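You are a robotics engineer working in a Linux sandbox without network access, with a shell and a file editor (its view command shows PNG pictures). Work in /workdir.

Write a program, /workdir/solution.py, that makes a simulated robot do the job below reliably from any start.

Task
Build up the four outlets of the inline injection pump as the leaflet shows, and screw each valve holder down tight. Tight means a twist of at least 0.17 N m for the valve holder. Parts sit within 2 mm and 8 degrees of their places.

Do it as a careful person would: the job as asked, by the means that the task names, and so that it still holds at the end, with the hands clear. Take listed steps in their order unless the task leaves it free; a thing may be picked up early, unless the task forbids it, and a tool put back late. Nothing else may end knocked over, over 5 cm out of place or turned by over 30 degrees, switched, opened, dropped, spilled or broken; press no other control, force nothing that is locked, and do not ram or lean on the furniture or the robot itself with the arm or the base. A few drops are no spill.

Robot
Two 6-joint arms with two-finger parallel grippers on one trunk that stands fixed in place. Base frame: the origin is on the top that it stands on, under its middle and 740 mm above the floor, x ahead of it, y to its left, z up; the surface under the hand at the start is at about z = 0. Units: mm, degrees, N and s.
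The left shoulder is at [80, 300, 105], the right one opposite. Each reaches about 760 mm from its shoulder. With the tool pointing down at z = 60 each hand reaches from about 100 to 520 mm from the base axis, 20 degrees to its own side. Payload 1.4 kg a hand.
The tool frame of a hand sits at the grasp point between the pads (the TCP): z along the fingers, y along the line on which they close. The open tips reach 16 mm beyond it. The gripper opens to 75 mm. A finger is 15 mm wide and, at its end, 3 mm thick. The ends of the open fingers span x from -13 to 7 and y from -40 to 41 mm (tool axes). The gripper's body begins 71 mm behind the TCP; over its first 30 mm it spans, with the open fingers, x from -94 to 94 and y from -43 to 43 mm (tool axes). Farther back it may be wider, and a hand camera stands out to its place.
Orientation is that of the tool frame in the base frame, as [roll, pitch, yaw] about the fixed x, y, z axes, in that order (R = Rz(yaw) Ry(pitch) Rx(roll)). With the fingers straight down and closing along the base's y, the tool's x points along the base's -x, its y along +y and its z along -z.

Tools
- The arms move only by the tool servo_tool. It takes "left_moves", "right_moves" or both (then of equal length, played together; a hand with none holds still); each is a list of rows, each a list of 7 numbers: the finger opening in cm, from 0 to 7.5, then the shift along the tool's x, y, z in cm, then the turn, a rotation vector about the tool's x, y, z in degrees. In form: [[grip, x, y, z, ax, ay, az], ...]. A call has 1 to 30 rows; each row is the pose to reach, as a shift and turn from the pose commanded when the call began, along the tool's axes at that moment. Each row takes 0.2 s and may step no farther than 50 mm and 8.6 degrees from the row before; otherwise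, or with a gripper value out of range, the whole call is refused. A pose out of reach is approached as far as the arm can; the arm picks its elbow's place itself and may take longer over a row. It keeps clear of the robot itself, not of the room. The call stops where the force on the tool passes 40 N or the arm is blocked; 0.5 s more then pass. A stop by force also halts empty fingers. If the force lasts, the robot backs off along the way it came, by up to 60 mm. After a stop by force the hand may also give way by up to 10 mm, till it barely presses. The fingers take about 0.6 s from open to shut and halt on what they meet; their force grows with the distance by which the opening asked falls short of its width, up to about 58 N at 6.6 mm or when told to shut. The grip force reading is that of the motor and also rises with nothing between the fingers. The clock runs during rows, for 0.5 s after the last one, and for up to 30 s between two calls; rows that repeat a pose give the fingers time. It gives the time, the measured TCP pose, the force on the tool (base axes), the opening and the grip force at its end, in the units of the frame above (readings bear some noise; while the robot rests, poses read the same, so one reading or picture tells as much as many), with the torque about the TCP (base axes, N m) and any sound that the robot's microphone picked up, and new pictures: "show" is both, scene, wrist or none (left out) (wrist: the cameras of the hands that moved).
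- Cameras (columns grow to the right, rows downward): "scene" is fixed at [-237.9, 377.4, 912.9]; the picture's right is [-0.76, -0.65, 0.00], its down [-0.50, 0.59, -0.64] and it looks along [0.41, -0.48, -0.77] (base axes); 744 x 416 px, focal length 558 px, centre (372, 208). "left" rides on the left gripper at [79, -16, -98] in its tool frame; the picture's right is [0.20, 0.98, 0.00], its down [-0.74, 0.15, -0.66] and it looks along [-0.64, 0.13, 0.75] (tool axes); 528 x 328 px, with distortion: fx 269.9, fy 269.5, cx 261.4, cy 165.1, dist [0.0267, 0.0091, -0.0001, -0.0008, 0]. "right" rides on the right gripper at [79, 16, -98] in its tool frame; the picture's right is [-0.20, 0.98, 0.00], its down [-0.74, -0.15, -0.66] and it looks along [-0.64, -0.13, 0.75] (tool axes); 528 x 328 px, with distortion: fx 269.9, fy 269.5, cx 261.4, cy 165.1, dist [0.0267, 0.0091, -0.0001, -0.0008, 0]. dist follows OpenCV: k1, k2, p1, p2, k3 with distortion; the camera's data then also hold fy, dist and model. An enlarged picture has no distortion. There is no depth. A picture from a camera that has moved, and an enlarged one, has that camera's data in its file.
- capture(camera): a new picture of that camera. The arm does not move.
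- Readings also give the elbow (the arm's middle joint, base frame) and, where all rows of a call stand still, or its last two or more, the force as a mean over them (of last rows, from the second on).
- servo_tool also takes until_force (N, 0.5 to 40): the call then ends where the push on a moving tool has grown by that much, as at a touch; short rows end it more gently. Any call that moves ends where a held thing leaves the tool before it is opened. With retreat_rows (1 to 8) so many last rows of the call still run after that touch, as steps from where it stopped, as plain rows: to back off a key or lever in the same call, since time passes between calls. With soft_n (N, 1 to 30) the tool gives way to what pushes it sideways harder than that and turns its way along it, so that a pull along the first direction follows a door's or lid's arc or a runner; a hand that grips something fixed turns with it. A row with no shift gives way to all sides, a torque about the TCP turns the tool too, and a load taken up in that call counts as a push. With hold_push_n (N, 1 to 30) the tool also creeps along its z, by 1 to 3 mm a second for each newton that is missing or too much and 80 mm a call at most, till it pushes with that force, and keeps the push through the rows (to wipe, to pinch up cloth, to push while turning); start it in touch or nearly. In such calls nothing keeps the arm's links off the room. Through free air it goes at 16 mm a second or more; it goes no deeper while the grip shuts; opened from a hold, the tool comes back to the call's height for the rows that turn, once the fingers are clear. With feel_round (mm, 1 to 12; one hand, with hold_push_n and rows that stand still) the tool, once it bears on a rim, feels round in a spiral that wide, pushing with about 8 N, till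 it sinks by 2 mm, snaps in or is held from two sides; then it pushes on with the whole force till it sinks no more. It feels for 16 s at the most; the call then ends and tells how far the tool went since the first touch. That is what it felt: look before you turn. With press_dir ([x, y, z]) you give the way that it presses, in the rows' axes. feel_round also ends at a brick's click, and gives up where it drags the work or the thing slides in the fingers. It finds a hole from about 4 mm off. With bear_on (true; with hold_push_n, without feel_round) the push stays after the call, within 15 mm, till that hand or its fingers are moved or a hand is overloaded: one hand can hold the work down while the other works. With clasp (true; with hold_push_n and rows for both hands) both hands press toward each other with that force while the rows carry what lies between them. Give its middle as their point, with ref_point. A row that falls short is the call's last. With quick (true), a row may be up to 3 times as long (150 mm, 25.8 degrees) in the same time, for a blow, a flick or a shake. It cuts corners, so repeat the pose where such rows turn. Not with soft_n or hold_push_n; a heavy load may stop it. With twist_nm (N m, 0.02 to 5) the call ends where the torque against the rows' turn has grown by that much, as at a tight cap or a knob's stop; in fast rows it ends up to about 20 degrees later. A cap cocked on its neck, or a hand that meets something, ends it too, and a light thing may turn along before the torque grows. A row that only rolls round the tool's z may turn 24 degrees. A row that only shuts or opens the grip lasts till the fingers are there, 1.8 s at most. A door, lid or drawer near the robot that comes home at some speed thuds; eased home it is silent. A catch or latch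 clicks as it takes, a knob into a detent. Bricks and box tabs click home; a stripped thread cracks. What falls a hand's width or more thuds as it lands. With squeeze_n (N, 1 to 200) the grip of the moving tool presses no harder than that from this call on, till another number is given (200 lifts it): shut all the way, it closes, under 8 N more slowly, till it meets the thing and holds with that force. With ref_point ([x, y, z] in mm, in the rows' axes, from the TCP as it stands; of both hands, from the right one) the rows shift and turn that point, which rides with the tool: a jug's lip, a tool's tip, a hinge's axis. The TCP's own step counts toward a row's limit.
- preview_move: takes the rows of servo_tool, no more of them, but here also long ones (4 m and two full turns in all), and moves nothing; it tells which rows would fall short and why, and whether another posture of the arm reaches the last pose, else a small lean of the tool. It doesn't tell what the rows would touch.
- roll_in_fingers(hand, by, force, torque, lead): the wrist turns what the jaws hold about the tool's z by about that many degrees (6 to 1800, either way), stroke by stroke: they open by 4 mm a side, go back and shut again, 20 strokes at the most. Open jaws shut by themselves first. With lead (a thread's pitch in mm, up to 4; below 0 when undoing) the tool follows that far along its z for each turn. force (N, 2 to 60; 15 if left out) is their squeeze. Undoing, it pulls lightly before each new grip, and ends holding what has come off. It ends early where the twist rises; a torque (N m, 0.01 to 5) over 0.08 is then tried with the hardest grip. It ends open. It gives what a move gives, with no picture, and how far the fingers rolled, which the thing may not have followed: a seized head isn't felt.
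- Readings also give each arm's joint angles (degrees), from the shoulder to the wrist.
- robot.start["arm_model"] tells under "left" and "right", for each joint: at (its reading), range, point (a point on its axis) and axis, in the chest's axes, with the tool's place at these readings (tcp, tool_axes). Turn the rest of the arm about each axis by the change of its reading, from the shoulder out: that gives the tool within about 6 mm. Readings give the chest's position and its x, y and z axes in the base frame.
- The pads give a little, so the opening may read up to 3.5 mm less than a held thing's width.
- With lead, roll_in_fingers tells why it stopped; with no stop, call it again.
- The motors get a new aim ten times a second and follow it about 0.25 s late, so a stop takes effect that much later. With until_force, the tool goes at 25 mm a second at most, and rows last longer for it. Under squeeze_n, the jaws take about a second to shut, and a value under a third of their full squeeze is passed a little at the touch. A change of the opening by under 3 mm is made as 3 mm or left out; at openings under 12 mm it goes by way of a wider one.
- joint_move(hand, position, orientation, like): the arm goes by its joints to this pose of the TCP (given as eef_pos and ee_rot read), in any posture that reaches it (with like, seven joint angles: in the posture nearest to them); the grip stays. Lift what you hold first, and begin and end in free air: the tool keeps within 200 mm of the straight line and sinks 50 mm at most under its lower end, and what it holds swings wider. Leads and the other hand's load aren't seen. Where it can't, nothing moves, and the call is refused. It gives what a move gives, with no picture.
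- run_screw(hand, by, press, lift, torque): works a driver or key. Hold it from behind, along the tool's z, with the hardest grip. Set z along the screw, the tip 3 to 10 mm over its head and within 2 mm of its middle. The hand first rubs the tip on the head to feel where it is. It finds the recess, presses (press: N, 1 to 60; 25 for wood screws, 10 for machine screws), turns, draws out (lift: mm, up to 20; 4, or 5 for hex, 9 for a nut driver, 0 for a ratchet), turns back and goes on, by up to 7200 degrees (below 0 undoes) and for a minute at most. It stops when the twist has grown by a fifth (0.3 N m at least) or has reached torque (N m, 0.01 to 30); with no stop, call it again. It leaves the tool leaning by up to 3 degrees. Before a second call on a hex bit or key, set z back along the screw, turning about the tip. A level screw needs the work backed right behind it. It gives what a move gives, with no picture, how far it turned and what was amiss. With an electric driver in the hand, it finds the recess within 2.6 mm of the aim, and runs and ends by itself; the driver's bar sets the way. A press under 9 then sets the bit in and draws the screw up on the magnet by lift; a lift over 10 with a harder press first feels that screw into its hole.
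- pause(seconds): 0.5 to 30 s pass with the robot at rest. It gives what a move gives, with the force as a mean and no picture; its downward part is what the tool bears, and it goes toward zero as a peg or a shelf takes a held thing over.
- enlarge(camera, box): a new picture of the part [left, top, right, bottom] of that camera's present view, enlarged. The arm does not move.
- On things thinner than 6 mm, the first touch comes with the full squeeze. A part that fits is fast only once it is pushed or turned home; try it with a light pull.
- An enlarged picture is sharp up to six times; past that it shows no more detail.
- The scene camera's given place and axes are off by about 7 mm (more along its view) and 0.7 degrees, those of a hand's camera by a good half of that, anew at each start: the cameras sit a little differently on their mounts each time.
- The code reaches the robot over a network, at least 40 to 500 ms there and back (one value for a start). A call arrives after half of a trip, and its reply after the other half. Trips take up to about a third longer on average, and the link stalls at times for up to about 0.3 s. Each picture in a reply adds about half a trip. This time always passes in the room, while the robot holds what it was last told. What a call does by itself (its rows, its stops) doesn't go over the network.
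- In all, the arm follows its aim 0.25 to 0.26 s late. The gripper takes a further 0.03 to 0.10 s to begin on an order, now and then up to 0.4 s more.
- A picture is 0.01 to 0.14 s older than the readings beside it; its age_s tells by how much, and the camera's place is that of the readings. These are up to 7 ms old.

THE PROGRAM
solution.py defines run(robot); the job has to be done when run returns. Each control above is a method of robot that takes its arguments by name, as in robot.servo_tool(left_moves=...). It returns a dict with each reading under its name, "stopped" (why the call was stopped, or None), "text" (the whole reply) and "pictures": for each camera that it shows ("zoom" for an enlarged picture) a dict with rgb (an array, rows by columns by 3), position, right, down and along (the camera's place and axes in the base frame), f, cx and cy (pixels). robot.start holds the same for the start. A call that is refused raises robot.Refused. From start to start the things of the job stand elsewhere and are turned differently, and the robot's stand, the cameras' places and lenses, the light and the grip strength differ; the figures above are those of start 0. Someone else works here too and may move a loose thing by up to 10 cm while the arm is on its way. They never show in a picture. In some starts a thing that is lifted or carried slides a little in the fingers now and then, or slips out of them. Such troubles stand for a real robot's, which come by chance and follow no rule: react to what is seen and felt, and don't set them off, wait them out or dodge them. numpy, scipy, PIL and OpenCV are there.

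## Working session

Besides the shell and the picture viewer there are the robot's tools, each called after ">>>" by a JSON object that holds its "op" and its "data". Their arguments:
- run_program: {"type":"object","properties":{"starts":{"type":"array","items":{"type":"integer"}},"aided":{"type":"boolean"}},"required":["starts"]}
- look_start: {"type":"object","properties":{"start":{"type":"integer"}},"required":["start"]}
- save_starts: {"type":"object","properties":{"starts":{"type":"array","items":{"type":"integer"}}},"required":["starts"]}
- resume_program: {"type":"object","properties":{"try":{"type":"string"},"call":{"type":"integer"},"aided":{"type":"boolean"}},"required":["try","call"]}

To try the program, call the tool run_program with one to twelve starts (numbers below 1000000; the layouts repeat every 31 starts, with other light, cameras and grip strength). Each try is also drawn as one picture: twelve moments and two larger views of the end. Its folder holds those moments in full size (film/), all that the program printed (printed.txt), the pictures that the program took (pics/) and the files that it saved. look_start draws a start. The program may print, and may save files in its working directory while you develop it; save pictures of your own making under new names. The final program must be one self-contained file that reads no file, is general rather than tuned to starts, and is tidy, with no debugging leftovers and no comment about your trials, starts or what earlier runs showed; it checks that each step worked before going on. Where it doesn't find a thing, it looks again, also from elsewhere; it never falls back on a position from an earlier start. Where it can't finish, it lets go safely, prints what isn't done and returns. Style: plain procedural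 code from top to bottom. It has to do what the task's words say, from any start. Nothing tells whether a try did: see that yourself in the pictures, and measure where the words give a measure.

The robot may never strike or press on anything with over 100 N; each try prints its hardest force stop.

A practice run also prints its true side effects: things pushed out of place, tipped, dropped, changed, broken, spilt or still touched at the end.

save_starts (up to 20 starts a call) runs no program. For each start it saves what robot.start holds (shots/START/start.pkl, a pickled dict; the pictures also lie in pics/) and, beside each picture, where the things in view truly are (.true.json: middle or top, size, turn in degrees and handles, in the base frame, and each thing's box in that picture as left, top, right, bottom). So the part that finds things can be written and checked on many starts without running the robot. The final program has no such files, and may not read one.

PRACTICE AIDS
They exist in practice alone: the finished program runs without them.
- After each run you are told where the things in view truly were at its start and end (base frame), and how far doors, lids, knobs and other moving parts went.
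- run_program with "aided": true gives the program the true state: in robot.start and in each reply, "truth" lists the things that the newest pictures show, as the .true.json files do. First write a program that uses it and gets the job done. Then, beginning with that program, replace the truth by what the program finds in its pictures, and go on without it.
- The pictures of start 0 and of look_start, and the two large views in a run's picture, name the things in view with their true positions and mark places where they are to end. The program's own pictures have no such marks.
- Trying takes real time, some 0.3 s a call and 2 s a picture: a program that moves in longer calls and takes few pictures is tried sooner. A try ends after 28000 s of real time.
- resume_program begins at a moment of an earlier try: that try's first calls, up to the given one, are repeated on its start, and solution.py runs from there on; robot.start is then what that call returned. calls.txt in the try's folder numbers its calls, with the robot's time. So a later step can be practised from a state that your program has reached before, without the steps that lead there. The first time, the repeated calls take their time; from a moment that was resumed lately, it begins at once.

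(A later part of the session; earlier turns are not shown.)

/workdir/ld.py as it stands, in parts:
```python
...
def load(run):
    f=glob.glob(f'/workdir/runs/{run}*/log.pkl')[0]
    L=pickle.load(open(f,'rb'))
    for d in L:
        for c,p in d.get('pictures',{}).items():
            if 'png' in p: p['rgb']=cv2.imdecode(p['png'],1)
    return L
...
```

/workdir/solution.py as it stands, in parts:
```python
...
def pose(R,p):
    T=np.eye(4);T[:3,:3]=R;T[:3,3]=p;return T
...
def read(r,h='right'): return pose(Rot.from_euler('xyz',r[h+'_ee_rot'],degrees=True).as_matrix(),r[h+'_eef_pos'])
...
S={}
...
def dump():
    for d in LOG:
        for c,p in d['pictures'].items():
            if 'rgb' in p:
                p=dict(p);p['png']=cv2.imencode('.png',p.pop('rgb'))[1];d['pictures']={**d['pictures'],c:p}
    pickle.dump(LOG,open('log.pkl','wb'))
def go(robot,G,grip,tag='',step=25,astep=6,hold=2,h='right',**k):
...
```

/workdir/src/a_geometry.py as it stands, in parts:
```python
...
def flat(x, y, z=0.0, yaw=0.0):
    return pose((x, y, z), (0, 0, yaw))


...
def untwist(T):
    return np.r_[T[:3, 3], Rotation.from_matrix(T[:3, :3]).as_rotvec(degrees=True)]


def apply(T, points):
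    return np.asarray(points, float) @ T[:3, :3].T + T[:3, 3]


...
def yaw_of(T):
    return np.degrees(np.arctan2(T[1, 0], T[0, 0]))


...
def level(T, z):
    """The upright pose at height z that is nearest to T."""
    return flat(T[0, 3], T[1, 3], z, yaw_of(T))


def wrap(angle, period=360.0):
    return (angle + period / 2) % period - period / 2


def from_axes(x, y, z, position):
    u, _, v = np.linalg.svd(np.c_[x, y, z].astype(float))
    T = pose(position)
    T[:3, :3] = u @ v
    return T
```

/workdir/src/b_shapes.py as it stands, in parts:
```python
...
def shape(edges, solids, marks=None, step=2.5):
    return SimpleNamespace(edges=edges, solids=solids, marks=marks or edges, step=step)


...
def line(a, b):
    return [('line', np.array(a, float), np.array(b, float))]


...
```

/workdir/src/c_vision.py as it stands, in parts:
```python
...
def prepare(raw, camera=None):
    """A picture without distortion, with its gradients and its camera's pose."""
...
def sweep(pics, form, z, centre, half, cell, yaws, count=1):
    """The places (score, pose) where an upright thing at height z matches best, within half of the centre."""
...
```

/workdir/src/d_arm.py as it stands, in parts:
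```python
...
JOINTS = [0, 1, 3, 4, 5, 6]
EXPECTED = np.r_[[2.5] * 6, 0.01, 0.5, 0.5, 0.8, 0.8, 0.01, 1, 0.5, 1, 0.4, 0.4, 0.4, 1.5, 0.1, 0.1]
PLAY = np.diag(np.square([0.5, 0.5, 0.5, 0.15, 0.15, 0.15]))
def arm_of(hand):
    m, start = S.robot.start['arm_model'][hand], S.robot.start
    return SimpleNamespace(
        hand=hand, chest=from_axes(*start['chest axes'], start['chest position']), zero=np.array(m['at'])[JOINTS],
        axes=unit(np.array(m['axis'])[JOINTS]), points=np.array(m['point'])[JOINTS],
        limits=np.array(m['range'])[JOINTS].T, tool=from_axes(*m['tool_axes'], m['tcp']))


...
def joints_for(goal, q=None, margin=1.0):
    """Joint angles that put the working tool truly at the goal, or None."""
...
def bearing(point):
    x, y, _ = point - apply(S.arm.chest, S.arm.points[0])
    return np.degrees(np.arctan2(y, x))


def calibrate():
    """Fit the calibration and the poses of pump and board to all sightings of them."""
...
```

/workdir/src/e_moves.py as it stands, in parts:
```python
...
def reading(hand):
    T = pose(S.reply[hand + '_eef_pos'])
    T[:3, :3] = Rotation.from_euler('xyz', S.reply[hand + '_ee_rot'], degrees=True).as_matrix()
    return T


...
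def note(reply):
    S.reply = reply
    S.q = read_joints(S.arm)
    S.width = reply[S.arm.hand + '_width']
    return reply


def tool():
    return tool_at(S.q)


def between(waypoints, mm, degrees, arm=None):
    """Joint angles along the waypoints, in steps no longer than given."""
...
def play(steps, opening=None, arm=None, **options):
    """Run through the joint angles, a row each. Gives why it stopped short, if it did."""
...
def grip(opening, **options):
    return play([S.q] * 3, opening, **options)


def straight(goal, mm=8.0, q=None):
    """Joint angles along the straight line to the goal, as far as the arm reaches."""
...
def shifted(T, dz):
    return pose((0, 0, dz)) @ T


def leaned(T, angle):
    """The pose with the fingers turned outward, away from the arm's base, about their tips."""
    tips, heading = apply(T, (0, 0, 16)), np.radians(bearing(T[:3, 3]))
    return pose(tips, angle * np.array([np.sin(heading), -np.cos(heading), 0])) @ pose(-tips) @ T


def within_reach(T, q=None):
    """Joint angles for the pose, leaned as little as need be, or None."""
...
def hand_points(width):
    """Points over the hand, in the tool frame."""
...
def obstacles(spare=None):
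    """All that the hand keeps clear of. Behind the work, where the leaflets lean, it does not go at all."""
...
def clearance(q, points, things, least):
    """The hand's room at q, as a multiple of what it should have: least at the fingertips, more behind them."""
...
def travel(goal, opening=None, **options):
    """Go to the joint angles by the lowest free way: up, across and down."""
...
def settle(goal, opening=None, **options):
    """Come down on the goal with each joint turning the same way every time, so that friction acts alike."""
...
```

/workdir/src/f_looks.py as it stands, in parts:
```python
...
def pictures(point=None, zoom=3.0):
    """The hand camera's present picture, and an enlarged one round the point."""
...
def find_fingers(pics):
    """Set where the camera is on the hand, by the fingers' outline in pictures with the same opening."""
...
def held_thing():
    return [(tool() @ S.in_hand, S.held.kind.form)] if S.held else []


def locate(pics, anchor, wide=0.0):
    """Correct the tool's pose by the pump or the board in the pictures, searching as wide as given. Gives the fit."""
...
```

```bash
cd /workdir && sed -i 's/0.4, 0.4, 0.4, 1.5, 0.1, 0.1\]/0.4, 0.4, 0.4, 1.5, 0.3, 0.3]/' src/d_arm.py && cat > src/g_survey.py <<'E'
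# ---------------------------------------------------------------- finding the work

def kind(name, form, height, row, foot, width, tips, squeeze, seat, release, above):
    """row, foot: its place on the board. width, tips: where it is gripped. seat: its foot's depth in the bore.
    release: that depth when it is let go. above: its foot's height over the pump while it is lined up."""
    return SimpleNamespace(**locals())


KINDS = [kind('pump barrel', BARREL, 47, -78, 12, 22, 42, 15, 61, 40, 3),
         kind('delivery valve', VALVE, 22.4, -22, 12, 14, 9.5, 15, 14, 7, 2),
         kind('copper washer', WASHER, 2, 30, 20, 22, 0.6, 10, 10, 0, 11),
         kind('valve spring', SPRING, 19, 80, 12, 11.5, 11, 10, -1, -2, 11),
         kind('valve holder', HOLDER, 47, None, 0, 22, 22, 25, 10, 0, 23)]
FLIP = pose(turn=(0, 180, 0))


def scene_pictures():
    """The scene camera's view, in four enlarged pieces."""
    h, w = S.robot.start['pictures']['scene']['rgb'].shape[:2]
    boxes = [[x * w, y * h, (x + 0.53) * w, (y + 0.53) * h] for x in (0, 0.47) for y in (0, 0.47)]
    return [prepare(S.robot.enlarge(camera='scene', box=b)['pictures']['zoom']) for b in boxes]


def spot_in_scene(pics, anchor):
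    """Set the pump's or the board's rough pose from the scene camera. Gives how well it matched."""
    foot = apply(S.arm.chest, S.arm.points[0])
    score, T = sweep(pics, anchor.form, anchor.height, foot + (240, 0, 0), (250, 520), 3, np.arange(0, 360, 4.0))[0]
    found = fit(pics, [(T, anchor.form)], [], T, (5, 5, 0.1, 0.5, 0.5, 3), (5, 4, 3))
    anchor.pose = level(found.motion @ T, anchor.height)
    return score


def lay_out_board():
    for p in S.parts:
        if p.anchor is S.board:
            p.pose = S.board.pose @ p.place
        elif p.anchor is S.pump:
            p.pose = S.pump.pose @ p.place


def viewpoint(point, turn, lean, height):
    """Joint angles from which the hand camera sees the point well, clear of everything, or None."""
    points, things = hand_points(75), obstacles()
    for rise in range(0, 121, 15):
        back = 10 + (height + rise) * (0.3 + lean / 60)
        T = flat(*point[:2], point[2] + height + rise, bearing(point) + turn) @ pose((-back, 0, 0)) @ FLIP
        q = within_reach(leaned(T, lean))
        if q is not None and clearance(q, points, things, 25) >= 1:
            return q
    return None


def views_of(point, height, ways):
    pics = []
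    for turn, lean in ways:
        q = viewpoint(point, turn, lean, height)
        if q is not None and not travel(q, 75, show='wrist'):
            pics += pictures()
    return pics


def survey():
    """Find the pump and the board, and calibrate the arm and its camera on them."""
    pics = scene_pictures()
    for anchor in (S.pump, S.board):
        spot_in_scene(pics, anchor)
    lay_out_board()
    play(between([S.q, within_reach(pose((-100, 0, 50)) @ tool(), S.q)], 25, 6))
    ways = [(-55, 0), (0, 18), (0, 0), (55, 5)]
    seen = [(S.board, pic) for pic in views_of(S.board.pose[:3, 3] + (0, 0, 20), 100, ways)]
    seen += [(S.pump, pic) for pic in views_of(S.pump.pose[:3, 3], 60, ways)]
    find_fingers([pic for _, pic in seen])
    for wide in (45, 12):
        S.sightings = []
        for anchor, pic in seen:
            S.fix = np.eye(4)
            found = locate([aim(pic)], anchor, wide)
            if found.good:
                S.sightings.append(found.sighting)
        calibrate()
        lay_out_board()
    return all(any(s.anchor is a for s in S.sightings) for a in (S.pump, S.board))


def begin(robot):
    S.robot, S.cal, S.fix, S.held, S.sightings = robot, np.zeros(len(EXPECTED)), np.eye(4), None, []
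    S.arm, S.other, S.opening = arm_of('right'), arm_of('left'), {'left': 75, 'right': 75}
    note(robot.start)
    raw = robot.start['pictures']['right']
    S.camera = inv(reading('right')) @ from_axes(raw['right'], raw['down'], raw['along'], raw['position'])
    S.pump = SimpleNamespace(form=PUMP, height=PUMP_TOP, pose=None)
    S.board = SimpleNamespace(form=BOARD, height=0.0, pose=None)
    S.parts = [SimpleNamespace(kind=k, anchor=S.board, place=flat(k.row, v, k.foot), pose=None)
               for k in KINDS[:4] for v in COLUMNS]


E
cat > src/h_pick.py <<'E'
# ---------------------------------------------------------------- picking and placing

def grasp(k, tilt):
    """The tool's pose in the frame of a part that it holds, with the fingers tilted about their closing line."""
    return pose((0, 0, k.tips), (0, -tilt, 0)) @ FLIP @ pose((-0.3, 0, -15.5))


def bore(i, z=0.0, yaw=0.0):
    return S.pump.pose @ flat(BORES[i], 0, z, yaw)


def best_yaw(place, hold, yaws, rises, opening, things, liking):
    """The cost and the best of the yaws at which the hand can hold a part at the place and at the rises above it."""
    points, best = hand_points(opening), (np.inf, None)
    for yaw in yaws:
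        T, q, room = place @ flat(0, 0, 0, yaw) @ hold, None, 2.0
        if abs(wrap(bearing(T[:3, 3]) - yaw_of(T) + 180)) > 120:
            continue
        for rise in rises:
            q = joints_for(shifted(T, rise), q, 3.0)
            room = -1 if q is None else min(room, clearance(q, points, things, 0.8))
            if room < 0.7:
                break
        else:
            best = min(best, (10 / room ** 2 + (q[5] / 100) ** 2 + liking(yaw), yaw))
    return best


def plan(part, i):
    """The tilt of the fingers and the yaws for taking the part and for setting it into bore i, or None."""
    k, things, best = part.kind, obstacles(part), (np.inf, None)
    on_ridge = k.form is WASHER and part.anchor is S.board
    yaws = np.arange(0, 360, 60.0 if k.form is HOLDER else 10.0)
    if on_ridge:
        yaws = [a for a in yaws if abs(wrap(a, 180)) <= 30]
    for tilt in (0, 4, 8, 12, 16, 20, 25, 30, 36):
        if best[0] < 5 + tilt / 3:
            break
        hold = grasp(k, tilt)
        lift = 36 if k.form is BARREL else 15
        take = best_yaw(part.pose, hold, yaws, (1, lift), k.width + 12, things, lambda a: 0)
        if take[1] is not None:
            put = best_yaw(bore(i), hold, np.arange(0, 360, 10.0), (2 + 2 * (tilt > 0) - k.release, k.above + 6), k.width + 8,
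                           things, lambda a: (wrap(a - 90) / 60) ** 2)
            best = min(best, (take[0] + put[0] + tilt / 3, (tilt, take[1], put[1])), key=lambda b: b[0])
    return best[1]


def others_than(part):
    return [(p.pose, p.kind.form) for p in S.parts if p is not part and p is not S.held] + [
        (a.pose, a.form) for a in (S.pump, S.board)]


def refit(pics, part, sigma, reaches):
    """Fit a part that is not held to the pictures."""
    found = fit(pics, [(part.pose, part.kind.form)], others_than(part), part.pose, sigma, reaches)
    found.pose = found.motion @ part.pose
    return found


def fit_held(pics, sigma, reaches):
    T = tool()
    found = fit(pics, held_thing(), others_than(S.held), T @ S.in_hand @ flat(0, 0, S.held.kind.tips + 2), sigma, reaches)
    found.in_hand = inv(T) @ found.motion @ T @ S.in_hand
    return found


def pick(part, tilt, yaw):
    k, hold = part.kind, grasp(part.kind, tilt)
    over = k.height - k.tips + 10
    travel(within_reach(shifted(part.pose @ flat(0, 0, 0, yaw) @ hold, over)), k.width + 12, show='wrist')
    pics = pictures()
    found = locate(pics, part.anchor)
    S.sightings.append(found.sighting)
    for n in range(4):
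        goal = part.pose @ flat(0, 0, 0, yaw) @ hold
        if n == 0:
            play(straight(shifted(goal, 5)))
        settle(goal, show='wrist')
        pics = pictures(part.pose[:3, 3] + (0, 0, k.tips))
        locate(pics, part.anchor)
        part.pose = refit(pics, part, (1, 1, 0.05, 0.05, 0.05, 0.01), (2, 1.5, 1, 0.6, 0.4)).pose
        error = untwist(inv(goal) @ tool())
        print('  pick error', error.round(2))
        if norm(error[:2]) < 0.8 and abs(error[2]) < (0.3 if k.form is WASHER else 0.7):
            break
    grip(0, squeeze_n=k.squeeze, show='wrist')
    pics = pictures(part.pose[:3, 3] + (0, 0, k.tips))
    locate(pics, part.anchor)
    found = refit(pics, part, (1, 1, 0.05, 0.3, 0.3, 0.01), (2, 1.5, 1, 0.6, 0.4))
    S.held, S.in_hand = part, inv(tool()) @ found.pose @ flat(0, 0, 0, yaw)
    print('  in hand', untwist(hold @ S.in_hand).round(2), S.width, S.reply['right_grip_force'])
    play(straight(shifted(tool(), 36 if k.form is BARREL else 15)))
    S.fix = np.eye(4)


def line_up(i, z, yaw, tries=5):
    """Bring the held part's foot over bore i at height z."""
    for n in range(tries):
        settle(bore(i, z, yaw) @ inv(S.in_hand), show='wrist')
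        pics = pictures(bore(i, z / 2)[:3, 3])
        found = locate(pics, S.pump)
        held = fit_held(pics, (0.3, 0.3, 0.1, 0.3, 0.5, 0.01), (1.5, 1, 0.6, 0.4))
        error = untwist(inv(bore(i, z, yaw)) @ tool() @ S.in_hand)
        print('  line up', error.round(2), 'held', held.x.round(2), round(held.score, 2), round(found.score, 2))
        if norm(error[:2]) < 0.25 and abs(error[2]) < 1:
            S.sightings.append(found.sighting)
            return True
    return False


E
mkdir -p dev && cat > dev/rec.py <<'E'

# ======== practice-only recording wrapper
import pickle as _pk, time as _tm, traceback as _tb, os as _os
_LOG=[];_N=[0]
def _pack(r):
    d=dict(r);d['pictures']={c:{**{k:v for k,v in p.items() if k!='rgb'},'png':cv2.imencode('.png',np.asarray(p['rgb']),[16,1])[1]} for c,p in r.get('pictures',{}).items()};return d
class _Rec:
    def __init__(s,r): s.r=r;s.start=r.start;s.Refused=r.Refused;_LOG.append(('start',{},_pack(r.start)))
    def __getattr__(s,n):
        f=getattr(s.r,n)
        def g(**k):
            try: r=f(**k)
            except s.Refused as e: _LOG.append((n,k,str(e)));print('REFUSED',n,e);raise
            _LOG.append((n,k,_pack(r)));_N[0]+=1
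            if r.get('stopped'): print('   [%d stopped: %s]'%(_N[0],r['stopped']))
            return r
        return g
_run=run
def run(robot):
    t=_tm.time()
    try: _run(_Rec(robot))
    except Exception: print(_tb.format_exc())
    print('calls',_N[0],'pics',sum(len(r['pictures']) for _,_,r in _LOG if isinstance(r,dict)),'real s',round(_tm.time()-t),'cpu',round(_tm.process_time()))
    _pk.dump(_LOG,open('log.pkl','wb'))
E
cat > dev/x1.py <<'E'
def run(robot):
    begin(robot)
    print(survey(),S.cal.round(2),untwist(S.pump.pose).round(1),untwist(S.board.pose).round(1))
    for k in KINDS[:1]:
        for i in range(4):
            part=[p for p in S.parts if p.kind is k and p.anchor is S.board][0]
            tilt,a,b=plan(part,i);print(k.name,i,tilt,a,b,_N)
            pick(part,tilt,a)
            travel(within_reach(bore(i,k.above+8,b)@inv(S.in_hand)),show='wrist')
            locate(pictures(),S.pump)
            line_up(i,k.above,b)
            for z in (-15,-26,-34,-k.release):
                play(straight(bore(i,z,b)@inv(S.in_hand),3),until_force=6,show='wrist')
                pics=pictures(bore(i)[:3,3]);locate(pics,S.pump)
                print('  down',z,untwist(inv(bore(i,z,b))@tool()@S.in_hand).round(2),S.reply['right_force'],fit_held(pics,(1,1,1,1,1,.01),(2,1.5,1,.6)).x.round(2))
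            grip(k.width+8,squeeze_n=200)
            S.held=None;part.anchor=S.pump;part.place=flat(BORES[i],0,-k.seat)
            calibrate();lay_out_board()
            play(straight(shifted(tool(),15)))
            travel(within_reach(pose((0,0,0))@bore(i,30,b)@pose((40,0,0))@FLIP),show='wrist');pics=pictures(bore(i)[:3,3]);locate(pics,S.pump)
    print(S.cal.round(2),untwist(S.pump.pose).round(1),untwist(S.board.pose).round(1))
E
cat > mk.sh <<'E'
#!/bin/bash
# mk.sh [extra files]  -> solution.py with the practice wrapper
cd /workdir; cat src/[a-y]_*.py "$@" dev/rec.py > solution.py; python3 -m py_compile solution.py && wc -l solution.py
E
chmod +x mk.sh; ./mk.sh dev/x1.py
cat > t4.py <<'E'
# offline dry run with an ideal arm and no pictures: checks planning code
import pickle,time,sys,glob
exec(''.join(open(f).read() for f in sorted(glob.glob('src/[a-y]_*.py'))))
POSES={0:(211,-197,-90,166,61,-76),1:(277,-539,-90,360,-252,-87),3:(277,-542,-90,262,-278,-104),4:(280,-548,-90,352,-290,-108),5:(226,-494,-90,331,-242,-92),11:(211,-185,-90,286,88,-100),13:(274,-557,-90,304,-305,-100),15:(262,-539,-88,220,-287,-88)}
for n,v in POSES.items():
    st=pickle.load(open('shots/%d/start.pkl'%n,'rb'));begin(SimpleNamespace(start=st))
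    S.pump.pose=flat(v[0],v[1],124,v[2]);S.board.pose=flat(v[3],v[4],0,v[5]);lay_out_board();t=time.time()
    print(n,[viewpoint(P,a,b,h) is not None for P,h in((S.board.pose[:3,3]+(0,0,20),100),(S.pump.pose[:3,3],60)) for a,b in[(-55,0),(0,18),(0,0),(55,5)]])
    for k in KINDS[:4]:
        o=[]
        for i in range(4):
            part=[p for p in S.parts if p.kind is k and p.anchor is S.board][0]
            r=plan(part,i);o.append(r and tuple(int(x) if x is not None else None for x in r));part.anchor=S.pump;part.place=flat(BORES[i],0,-k.seat);lay_out_board()
        print('   ',k.name,o,round(time.time()-t,1))
E
python3 t4.py
```

```text
996 solution.py
0 [False, True, True, True, True, True, True, True]
    pump barrel [(8, 160, 110), (8, 160, 120), (12, 150, 100), (16, 150, 90)] 3.8
    delivery valve [(0, 160, 100), (0, 160, 100), (0, 160, 100), (0, 160, 90)] 4.8
    copper washer [(0, 160, 100), (0, 150, 100), (0, 150, 100), (0, 150, 90)] 5.5
    valve spring [(4, 190, 100), (4, 180, 100), (4, 150, 100), (4, 130, 100)] 7.2
1 [True, True, True, True, True, True, True, True]
    pump barrel [(8, 120, 80), (8, 110, 60), (12, 110, 80), (16, 110, 70)] 4.1
    delivery valve [(0, 100, 80), (0, 100, 90), (4, 100, 80), (8, 150, 80)] 5.7
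    copper washer [(0, 150, 80), (0, 150, 90), (4, 150, 80), (8, 160, 80)] 6.9
    valve spring [(4, 140, 80), (4, 80, 80), (8, 80, 80), (12, 30, 80)] 9.4
3 [True, True, True, True, True, True, True, True]
    pump barrel [(8, 140, 80), (8, 130, 60), (12, 120, 80), (16, 120, 70)] 4.3
    delivery valve [(0, 120, 80), (0, 120, 90), (4, 110, 80), (8, 110, 70)] 6.0
    copper washer [(0, 150, 80), (0, 150, 90), (4, 150, 80), (8, 210, 70)] 7.3
    valve spring [(4, 130, 80), (4, 180, 80), (8, 190, 80), (36, 10, 70)] 10.1
4 [True, True, True, True, True, True, True, True]
    pump barrel [(8, 130, 80), (8, 130, 50), (12, 120, 70), (16, 120, 70)] 4.1
    delivery valve [(0, 120, 80), (0, 120, 100), (4, 110, 70), (8, 110, 50)] 5.7
    copper washer [(0, 150, 80), (0, 150, 100), (4, 150, 70), (8, 160, 50)] 6.9
    valve spring [(4, 160, 80), (4, 160, 80), (8, 120, 80), (12, 90, 80)] 9.2
5 [True, True, True, True, True, True, True, True]
    pump barrel [(8, 130, 70), (8, 120, 80), (8, 120, 70), (12, 110, 80)] 3.7
    delivery valve [(0, 110, 80), (0, 110, 80), (0, 110, 80), (0, 170, 90)] 4.7
    copper washer [(0, 150, 80), (0, 150, 80), (0, 150, 80), (0, 170, 90)] 5.6
    valve spring [(4, 190, 80), (4, 90, 80), (4, 90, 80), (4, 20, 80)] 8.1
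11 [True, True, True, True, True, True, True, True]
    pump barrel [(20, 170, 100), (20, 170, 100), (25, 160, 100), (25, 160, 90)] 6.6
    delivery valve [(0, 120, 100), (0, 100, 100), (0, 240, 100), (0, 260, 90)] 7.7
    copper washer [(0, 170, 100), (0, 160, 100), (0, 160, 100), (0, 190, 90)] 8.4
    valve spring [(4, 170, 100), (4, 160, 100), (4, 150, 100), (4, 150, 90)] 10.3
13 [True, True, True, True, True, True, True, True]
    pump barrel [(8, 120, 80), (12, 120, 80), (12, 110, 70), (16, 110, 60)] 4.3
    delivery valve [(0, 110, 80), (0, 110, 100), (0, 100, 150), (12, 100, 80)] 6.2
    copper washer [(0, 150, 80), (0, 150, 100), (0, 150, 150), (12, 30, 80)] 7.5
    valve spring [(4, 180, 80), (4, 180, 80), (36, 350, 70), (12, 90, 70)] 10.5
15 [True, False, True, True, True, True, True, True]
    pump barrel [(8, 110, 80), (8, 120, 70), (12, 120, 80), (12, 110, 40)] 4.5
    delivery valve [(0, 70, 80), (0, 90, 80), (0, 100, 120), (8, 100, 80)] 6.0
    copper washer [None, (0, 150, 80), (0, 150, 120), (8, 200, 80)] 7.4
    valve spring [(4, 0, 80), (4, 180, 80), (36, 0, 70), (36, 350, 70)] 10.6
```

>>> {"op": "run_program", "data": {"starts": [1]}}

```text
start 1: the program ran to its end; ended at 244 s after 148 calls; force stops 1, the hardest at 55 N; side effects: none; picture: runs/007_start1/film.png
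truly, at the start (base frame, mm): pump barrel middle [289.0, -177.0, 36.0], turned -87.0 degrees; delivery valve middle [292.0, -233.0, 23.0], turned -87.0 degrees; copper washer middle [294.0, -285.0, 21.0], turned -87.0 degrees; valve spring middle [297.0, -335.0, 22.0], turned -87.0 degrees; pump barrel middle [334.0, -175.0, 36.0], turned -87.0 degrees; delivery valve middle [337.0, -231.0, 23.0], turned -87.0 degrees; copper washer middle [339.0, -283.0, 21.0], turned -87.0 degrees; valve spring middle [342.0, -333.0, 22.0], turned -87.0 degrees; pump barrel middle [379.0, -173.0, 36.0], turned -87.0 degrees; delivery valve middle [382.0, -229.0, 23.0], turned -87.0 degrees; copper washer middle [384.0, -280.0, 21.0], turned -87.0 degrees; valve spring middle [387.0, -330.0, 22.0], turned -87.0 degrees; pump barrel middle [424.0, -170.0, 36.0], turned -87.0 degrees; delivery valve middle [427.0, -226.0, 23.0], turned -87.0 degrees; copper washer middle [429.0, -278.0, 21.0], turned -87.0 degrees; valve spring middle [432.0, -328.0, 22.0], turned -87.0 degrees
truly, at the end (base frame, mm): pump barrel middle [289.0, -178.0, 36.0], turned -83.0 degrees; copper washer middle [294.0, -285.0, 21.0], turned -87.0 degrees; valve spring middle [297.0, -335.0, 22.0], turned -87.0 degrees; pump barrel middle [275.0, -515.0, 89.0], turned -120.0 degrees; valve spring middle [342.0, -333.0, 22.0], turned -87.0 degrees; pump barrel middle [377.0, -484.0, 10.0], turned -150.0 degrees; copper washer middle [384.0, -280.0, 21.0], turned -87.0 degrees; valve spring middle [387.0, -330.0, 22.0], turned -87.0 degrees; pump barrel middle [275.0, -615.0, 89.0], turned -136.0 degrees; copper washer middle [429.0, -278.0, 21.0], turned -87.0 degrees; valve spring middle [432.0,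 -328.0, 22.0], turned -87.0 degrees; valve holder middle [175.0, -421.0, 24.0], turned -111.0 degrees; valve holder middle [138.0, -556.0, 24.0], turned -122.0 degrees; valve holder middle [189.0, -538.0, 24.0], turned -95.0 degrees; valve holder middle [268.0, -708.0, 24.0], turned -113.0 degrees; filter lid middle [325.0, 190.0, 29.0], turned -90.0 degrees
0.02 -0.28  0.  ] 0.05 0.76
  line up [ 0.39 -0.23 -0.25 -0.1   0.02  0.2 ] held [-0.19 -0.12 -0.02  0.12 -0.04 -0.  ] 0.01 0.77
  line up [-0.05  0.05  1.35  0.11 -0.04  0.16] held [-0.35 -0.21 -0.02  0.24 -0.34 -0.  ] -0.06 0.77
  line up [ 1.11  0.27 -2.14  0.17  0.09  0.04] held [-0.07  0.13 -0.   -0.21  0.56 -0.  ] 0.03 0.75
  line up [-0.35  0.99  1.85  0.22  0.1   0.05] held [-0.15  0.05 -0.02  0.08 -0.36  0.  ] -0.05 0.77
  down -15 [ 0.41 -0.95 -1.71  0.16  0.   -0.18] [1.1, -1.3, 0.9] [ 0.13  0.05 -0.13 -0.78  0.61  0.  ]
  down -26 [-0.65 -1.66  1.79 -0.3  -0.11 -0.2 ] [0.7, -0.2, 0.0] [-0.05  0.06 -0.38 -1.29 -0.11 -0.  ]
  down -34 [-0.13 -0.17  0.9  -0.25 -0.07  0.03] [-0.3, -0.2, 0.4] [-0.36 -0.04  0.39 -0.55 -0.05 -0.  ]
  down -40 [ 0.75  1.21 -0.5   0.14 -0.21  0.11] [0.4, -1.0, 1.0] [-0.21 -0.43 -0.26 -0.89  0.31  0.  ]
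   [111 stopped: stopped in row 2 (right hand): the force on the tool passed its limit at 55 N (the readings are from after the stop); the commanded pose is now the measured one]
pump barrel 3 16 110.0 70.0 [112]
  pick error [-1.03  0.68  2.1   0.14 -0.13  0.07]
  pick error [ 0.45 -0.68  0.86  0.15  0.28  0.04]
  pick error [-0.26 -0.73 -0.85  0.09  0.07 -0.06]
  pick error [ 1.29  0.06  0.49  0.08  0.02 -0.03]
  in hand [ 0.    0.11 -0.31  0.29  0.09 -0.03] 21.6 11.4
  line up [-0.98  1.03  0.15  0.1   0.44  0.32] held [ 0.4   0.    0.02 -0.22  0.17 -0.  ] 0.65 0.76
  line up [ 0.48 -0.2  -0.28 -0.22  0.22  0.32] held [ 0.37 -0.    0.01 -0.28 -0.05 -0.  ] 0.66 0.75
  line up [ 0.25  0.   -0.27 -0.02  0.15 -0.07] held [ 0.36  0.02  0.   -0.27  0.08  0.  ] 0.66 0.74
  line up [-1.09 -0.09 -0.51  0.36  0.14 -0.25] held [ 0.39  0.04  0.01 -0.41 -0.44 -0.  ] 0.67 0.75
  line up [-0.12 -0.41 -0.03  0.01 -0.15  0.09] held [ 0.39  0.03  0.01 -0.33 -0.15 -0.  ] 0.67 0.74
  down -15 [ 0.15 -0.68  1.    0.03 -0.05  0.1 ] [1.7, -1.1, 0.3] [ 0.34 -0.03 -0.15  0.01  1.67  0.  ]
  down -26 [ 0.14 -0.46 -0.43  0.04  0.    0.05] [1.1, -1.6, -0.3] [ 0.25 -0.03 -0.1  -0.13  1.76  0.  ]
  down -34 [ 0.57  0.27 -0.86  0.03  0.4  -0.38] [0.8, -1.9, 0.7] [-0.46  0.09  0.44  0.33  1.91  0.  ]
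  down -40 [ 0.28  0.13  0.99 -0.41 -0.03  0.04] [1.6, -2.7, 1.4] [-0.28  0.09  0.42  0.15  1.71 -0.  ]
[-0.78  0.93 -0.44 -1.69  0.31  0.5   0.    0.01  0.09  0.36 -0.19  0.
 -0.65  0.13  0.54 -0.01  0.14 -0.05 -0.73 -0.13 -1.12] [ 277.8 -544.1  125.2   -0.    -0.   -90.8] [ 366.1 -255.3   -1.     0.     0.   -87.7]
calls 148 pics 133 real s 220 cpu 24
```

```bash
cd /workdir && cat runs/007_start1/printed.txt | cut -c1-170 | head -70
```

```text
True [-0.75  0.83 -0.45 -1.8   0.43  0.92  0.    0.02  0.11  0.31  0.02  0.
 -0.49  0.12  0.04 -0.03  0.11 -0.04 -0.25 -0.04 -1.08] [ 277.9 -544.3  125.    -0.    -0.   -91.2] [ 366.1 -255.5   -0.9    0.     0.   -88.1]
pump barrel 0 12 110.0 80.0 [13]
  pick error [-0.68  0.27 -0.81  0.07 -0.12 -0.12]
  pick error [-0.09  0.   -0.02  0.1  -0.08 -0.09]
  in hand [ 0.13  0.29  0.29  0.3   0.03 -0.03] 21.6 11.6
   [23 stopped: stopped in row 1 (right hand): the held thing left the tool; the commanded pose is now the measured one]
  line up [ 0.4  -0.22  2.01 -0.26 -0.07  0.05] held [-0.25 -0.12 -0.02 -0.06  0.06  0.  ] -0.02 0.78
  line up [ 0.04  0.75 -1.9   0.17  0.2   0.2 ] held [-0.19 -0.03 -0.02  0.09  0.04  0.  ] 0.0 0.76
  line up [ 0.15 -0.07 -0.38 -0.06 -0.2   0.01] held [-0.23 -0.01 -0.02 -0.07  0.46  0.  ] -0.03 0.77
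  down -15 [ 0.23 -0.   -0.23  0.06 -0.1  -0.04] [0.6, -1.5, 1.0] [-0.49  0.33  0.01 -0.19  0.27  0.  ]
  down -26 [ 0.34  0.    0.15  0.08 -0.12 -0.06] [1.2, 0.3, 0.2] [-0.1   0.02 -0.49 -0.33  0.29  0.  ]
  down -34 [-0.02  0.25  0.32  0.12 -0.13 -0.05] [1.2, -0.9, 1.0] [ 0.27  0.01 -0.29 -0.58  0.14 -0.  ]
  down -40 [ 0.54 -1.26 -0.19 -0.12  0.02 -0.17] [-1.6, 0.0, -0.6] [ 0.23  0.11 -0.62 -0.08 -0.17 -0.  ]
pump barrel 1 12 110.0 80.0 [42]
  pick error [-0.32  1.01 -2.11  0.14 -0.37  0.08]
  pick error [0.85 0.22 0.58 0.07 0.2  0.12]
  pick error [-0.24 -1.12  0.04  0.12  0.07 -0.07]
  pick error [ 0.29  0.49 -0.11  0.09  0.14 -0.04]
  in hand [-0.52  0.04  0.24  0.08 -0.24  0.15] 21.6 11.3
  line up [0.73 2.92 1.93 0.13 0.44 0.49] held [ 0.41 -0.06  0.01 -0.48 -0.43  0.  ] 0.69 0.76
  line up [-0.01  0.04 -2.27  0.11 -0.   -0.02] held [ 0.32 -0.02 -0.02 -0.42 -0.28 -0.  ] 0.66 0.76
  line up [ 0.64 -0.44  1.11  0.1   0.   -0.01] held [ 0.36 -0.04 -0.01 -0.37 -0.19 -0.  ] 0.65 0.77
  line up [ 0.96 -0.01  1.04  0.08  0.02  0.02] held [ 0.42 -0.05  0.01 -0.47 -0.51 -0.  ] 0.68 0.77
  line up [-0.15  0.23 -1.04  0.09  0.02 -0.04] held [ 0.35 -0.03 -0.01 -0.27  0.28  0.  ] 0.62 0.76
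  down -15 [-0.52  0.59 -0.26  0.05 -0.   -0.08] [0.8, -1.2, -0.6] [ 0.48 -0.05 -0.37 -0.    2.17 -0.  ]
  down -26 [ 0.27 -0.28  0.57  0.08 -0.11 -0.13] [0.5, 0.0, -0.9] [ 0.18  0.   -0.08  0.07  2.28 -0.  ]
  down -34 [ 0.39 -0.17 -0.04  0.08  0.13 -0.1 ] [-0.5, -0.8, -0.3] [-0.05  0.    0.12 -0.14  2.18 -0.  ]
  down -40 [ 0.53 -0.17  0.83 -0.09 -0.09 -0.1 ] [1.4, -1.6, 3.4] [-0.15  0.09  0.4   0.48  1.3  -0.  ]
pump barrel 2 12 110.0 70.0 [78]
  pick error [-0.4   0.98 -0.32 -0.05 -0.44  0.03]
  pick error [-0.09  0.96 -1.17 -0.02  0.14  0.03]
  pick error [-0.03  0.36  0.62  0.02  0.28  0.11]
  in hand [-0.57  0.39  1.11  0.58 -0.32  0.2 ] 21.6 11.2
   [90 stopped: stopped in row 16 (right hand): the held thing left the tool; the commanded pose is now the measured one]
  line up [-1.01  1.53 -0.74 -0.08  0.34 -0.06] held [ 0.26  0.04  0.02  0.02 -0.28  0.  ] 0.05 0.76
  line up [ 0.39 -0.23 -0.25 -0.1   0.02  0.2 ] held [-0.19 -0.12 -0.02  0.12 -0.04 -0.  ] 0.01 0.77
  line up [-0.05  0.05  1.35  0.11 -0.04  0.16] held [-0.35 -0.21 -0.02  0.24 -0.34 -0.  ] -0.06 0.77
  line up [ 1.11  0.27 -2.14  0.17  0.09  0.04] held [-0.07  0.13 -0.   -0.21  0.56 -0.  ] 0.03 0.75
  line up [-0.35  0.99  1.85  0.22  0.1   0.05] held [-0.15  0.05 -0.02  0.08 -0.36  0.  ] -0.05 0.77
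  down -15 [ 0.41 -0.95 -1.71  0.16  0.   -0.18] [1.1, -1.3, 0.9] [ 0.13  0.05 -0.13 -0.78  0.61  0.  ]
  down -26 [-0.65 -1.66  1.79 -0.3  -0.11 -0.2 ] [0.7, -0.2, 0.0] [-0.05  0.06 -0.38 -1.29 -0.11 -0.  ]
  down -34 [-0.13 -0.17  0.9  -0.25 -0.07  0.03] [-0.3, -0.2, 0.4] [-0.36 -0.04  0.39 -0.55 -0.05 -0.  ]
  down -40 [ 0.75  1.21 -0.5   0.14 -0.21  0.11] [0.4, -1.0, 1.0] [-0.21 -0.43 -0.26 -0.89  0.31  0.  ]
   [111 stopped: stopped in row 2 (right hand): the force on the tool passed its limit at 55 N (the readings are from after the stop); the commanded pose is now the measu
pump barrel 3 16 110.0 70.0 [112]
  pick error [-1.03  0.68  2.1   0.14 -0.13  0.07]
  pick error [ 0.45 -0.68  0.86  0.15  0.28  0.04]
  pick error [-0.26 -0.73 -0.85  0.09  0.07 -0.06]
  pick error [ 1.29  0.06  0.49  0.08  0.02 -0.03]
  in hand [ 0.    0.11 -0.31  0.29  0.09 -0.03] 21.6 11.4
  line up [-0.98  1.03  0.15  0.1   0.44  0.32] held [ 0.4   0.    0.02 -0.22  0.17 -0.  ] 0.65 0.76
  line up [ 0.48 -0.2  -0.28 -0.22  0.22  0.32] held [ 0.37 -0.    0.01 -0.28 -0.05 -0.  ] 0.66 0.75
  line up [ 0.25  0.   -0.27 -0.02  0.15 -0.07] held [ 0.36  0.02  0.   -0.27  0.08  0.  ] 0.66 0.74
  line up [-1.09 -0.09 -0.51  0.36  0.14 -0.25] held [ 0.39  0.04  0.01 -0.41 -0.44 -0.  ] 0.67 0.75
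  line up [-0.12 -0.41 -0.03  0.01 -0.15  0.09] held [ 0.39  0.03  0.01 -0.33 -0.15 -0.  ] 0.67 0.74
  down -15 [ 0.15 -0.68  1.    0.03 -0.05  0.1 ] [1.7, -1.1, 0.3] [ 0.34 -0.03 -0.15  0.01  1.67  0.  ]
  down -26 [ 0.14 -0.46 -0.43  0.04  0.    0.05] [1.1, -1.6, -0.3] [ 0.25 -0.03 -0.1  -0.13  1.76  0.  ]
  down -34 [ 0.57  0.27 -0.86  0.03  0.4  -0.38] [0.8, -1.9, 0.7] [-0.46  0.09  0.44  0.33  1.91  0.  ]
  down -40 [ 0.28  0.13  0.99 -0.41 -0.03  0.04] [1.6, -2.7, 1.4] [-0.28  0.09  0.42  0.15  1.71 -0.  ]
[-0.78  0.93 -0.44 -1.69  0.31  0.5   0.    0.01  0.09  0.36 -0.19  0.
 -0.65  0.13  0.54 -0.01  0.14 -0.05 -0.73 -0.13 -1.12] [ 277.8 -544.1  125.2   -0.    -0.   -90.8] [ 366.1 -255.3   -1.     0.     0.   -87.7]
calls 148 pics 133 real s 220 cpu 24
```

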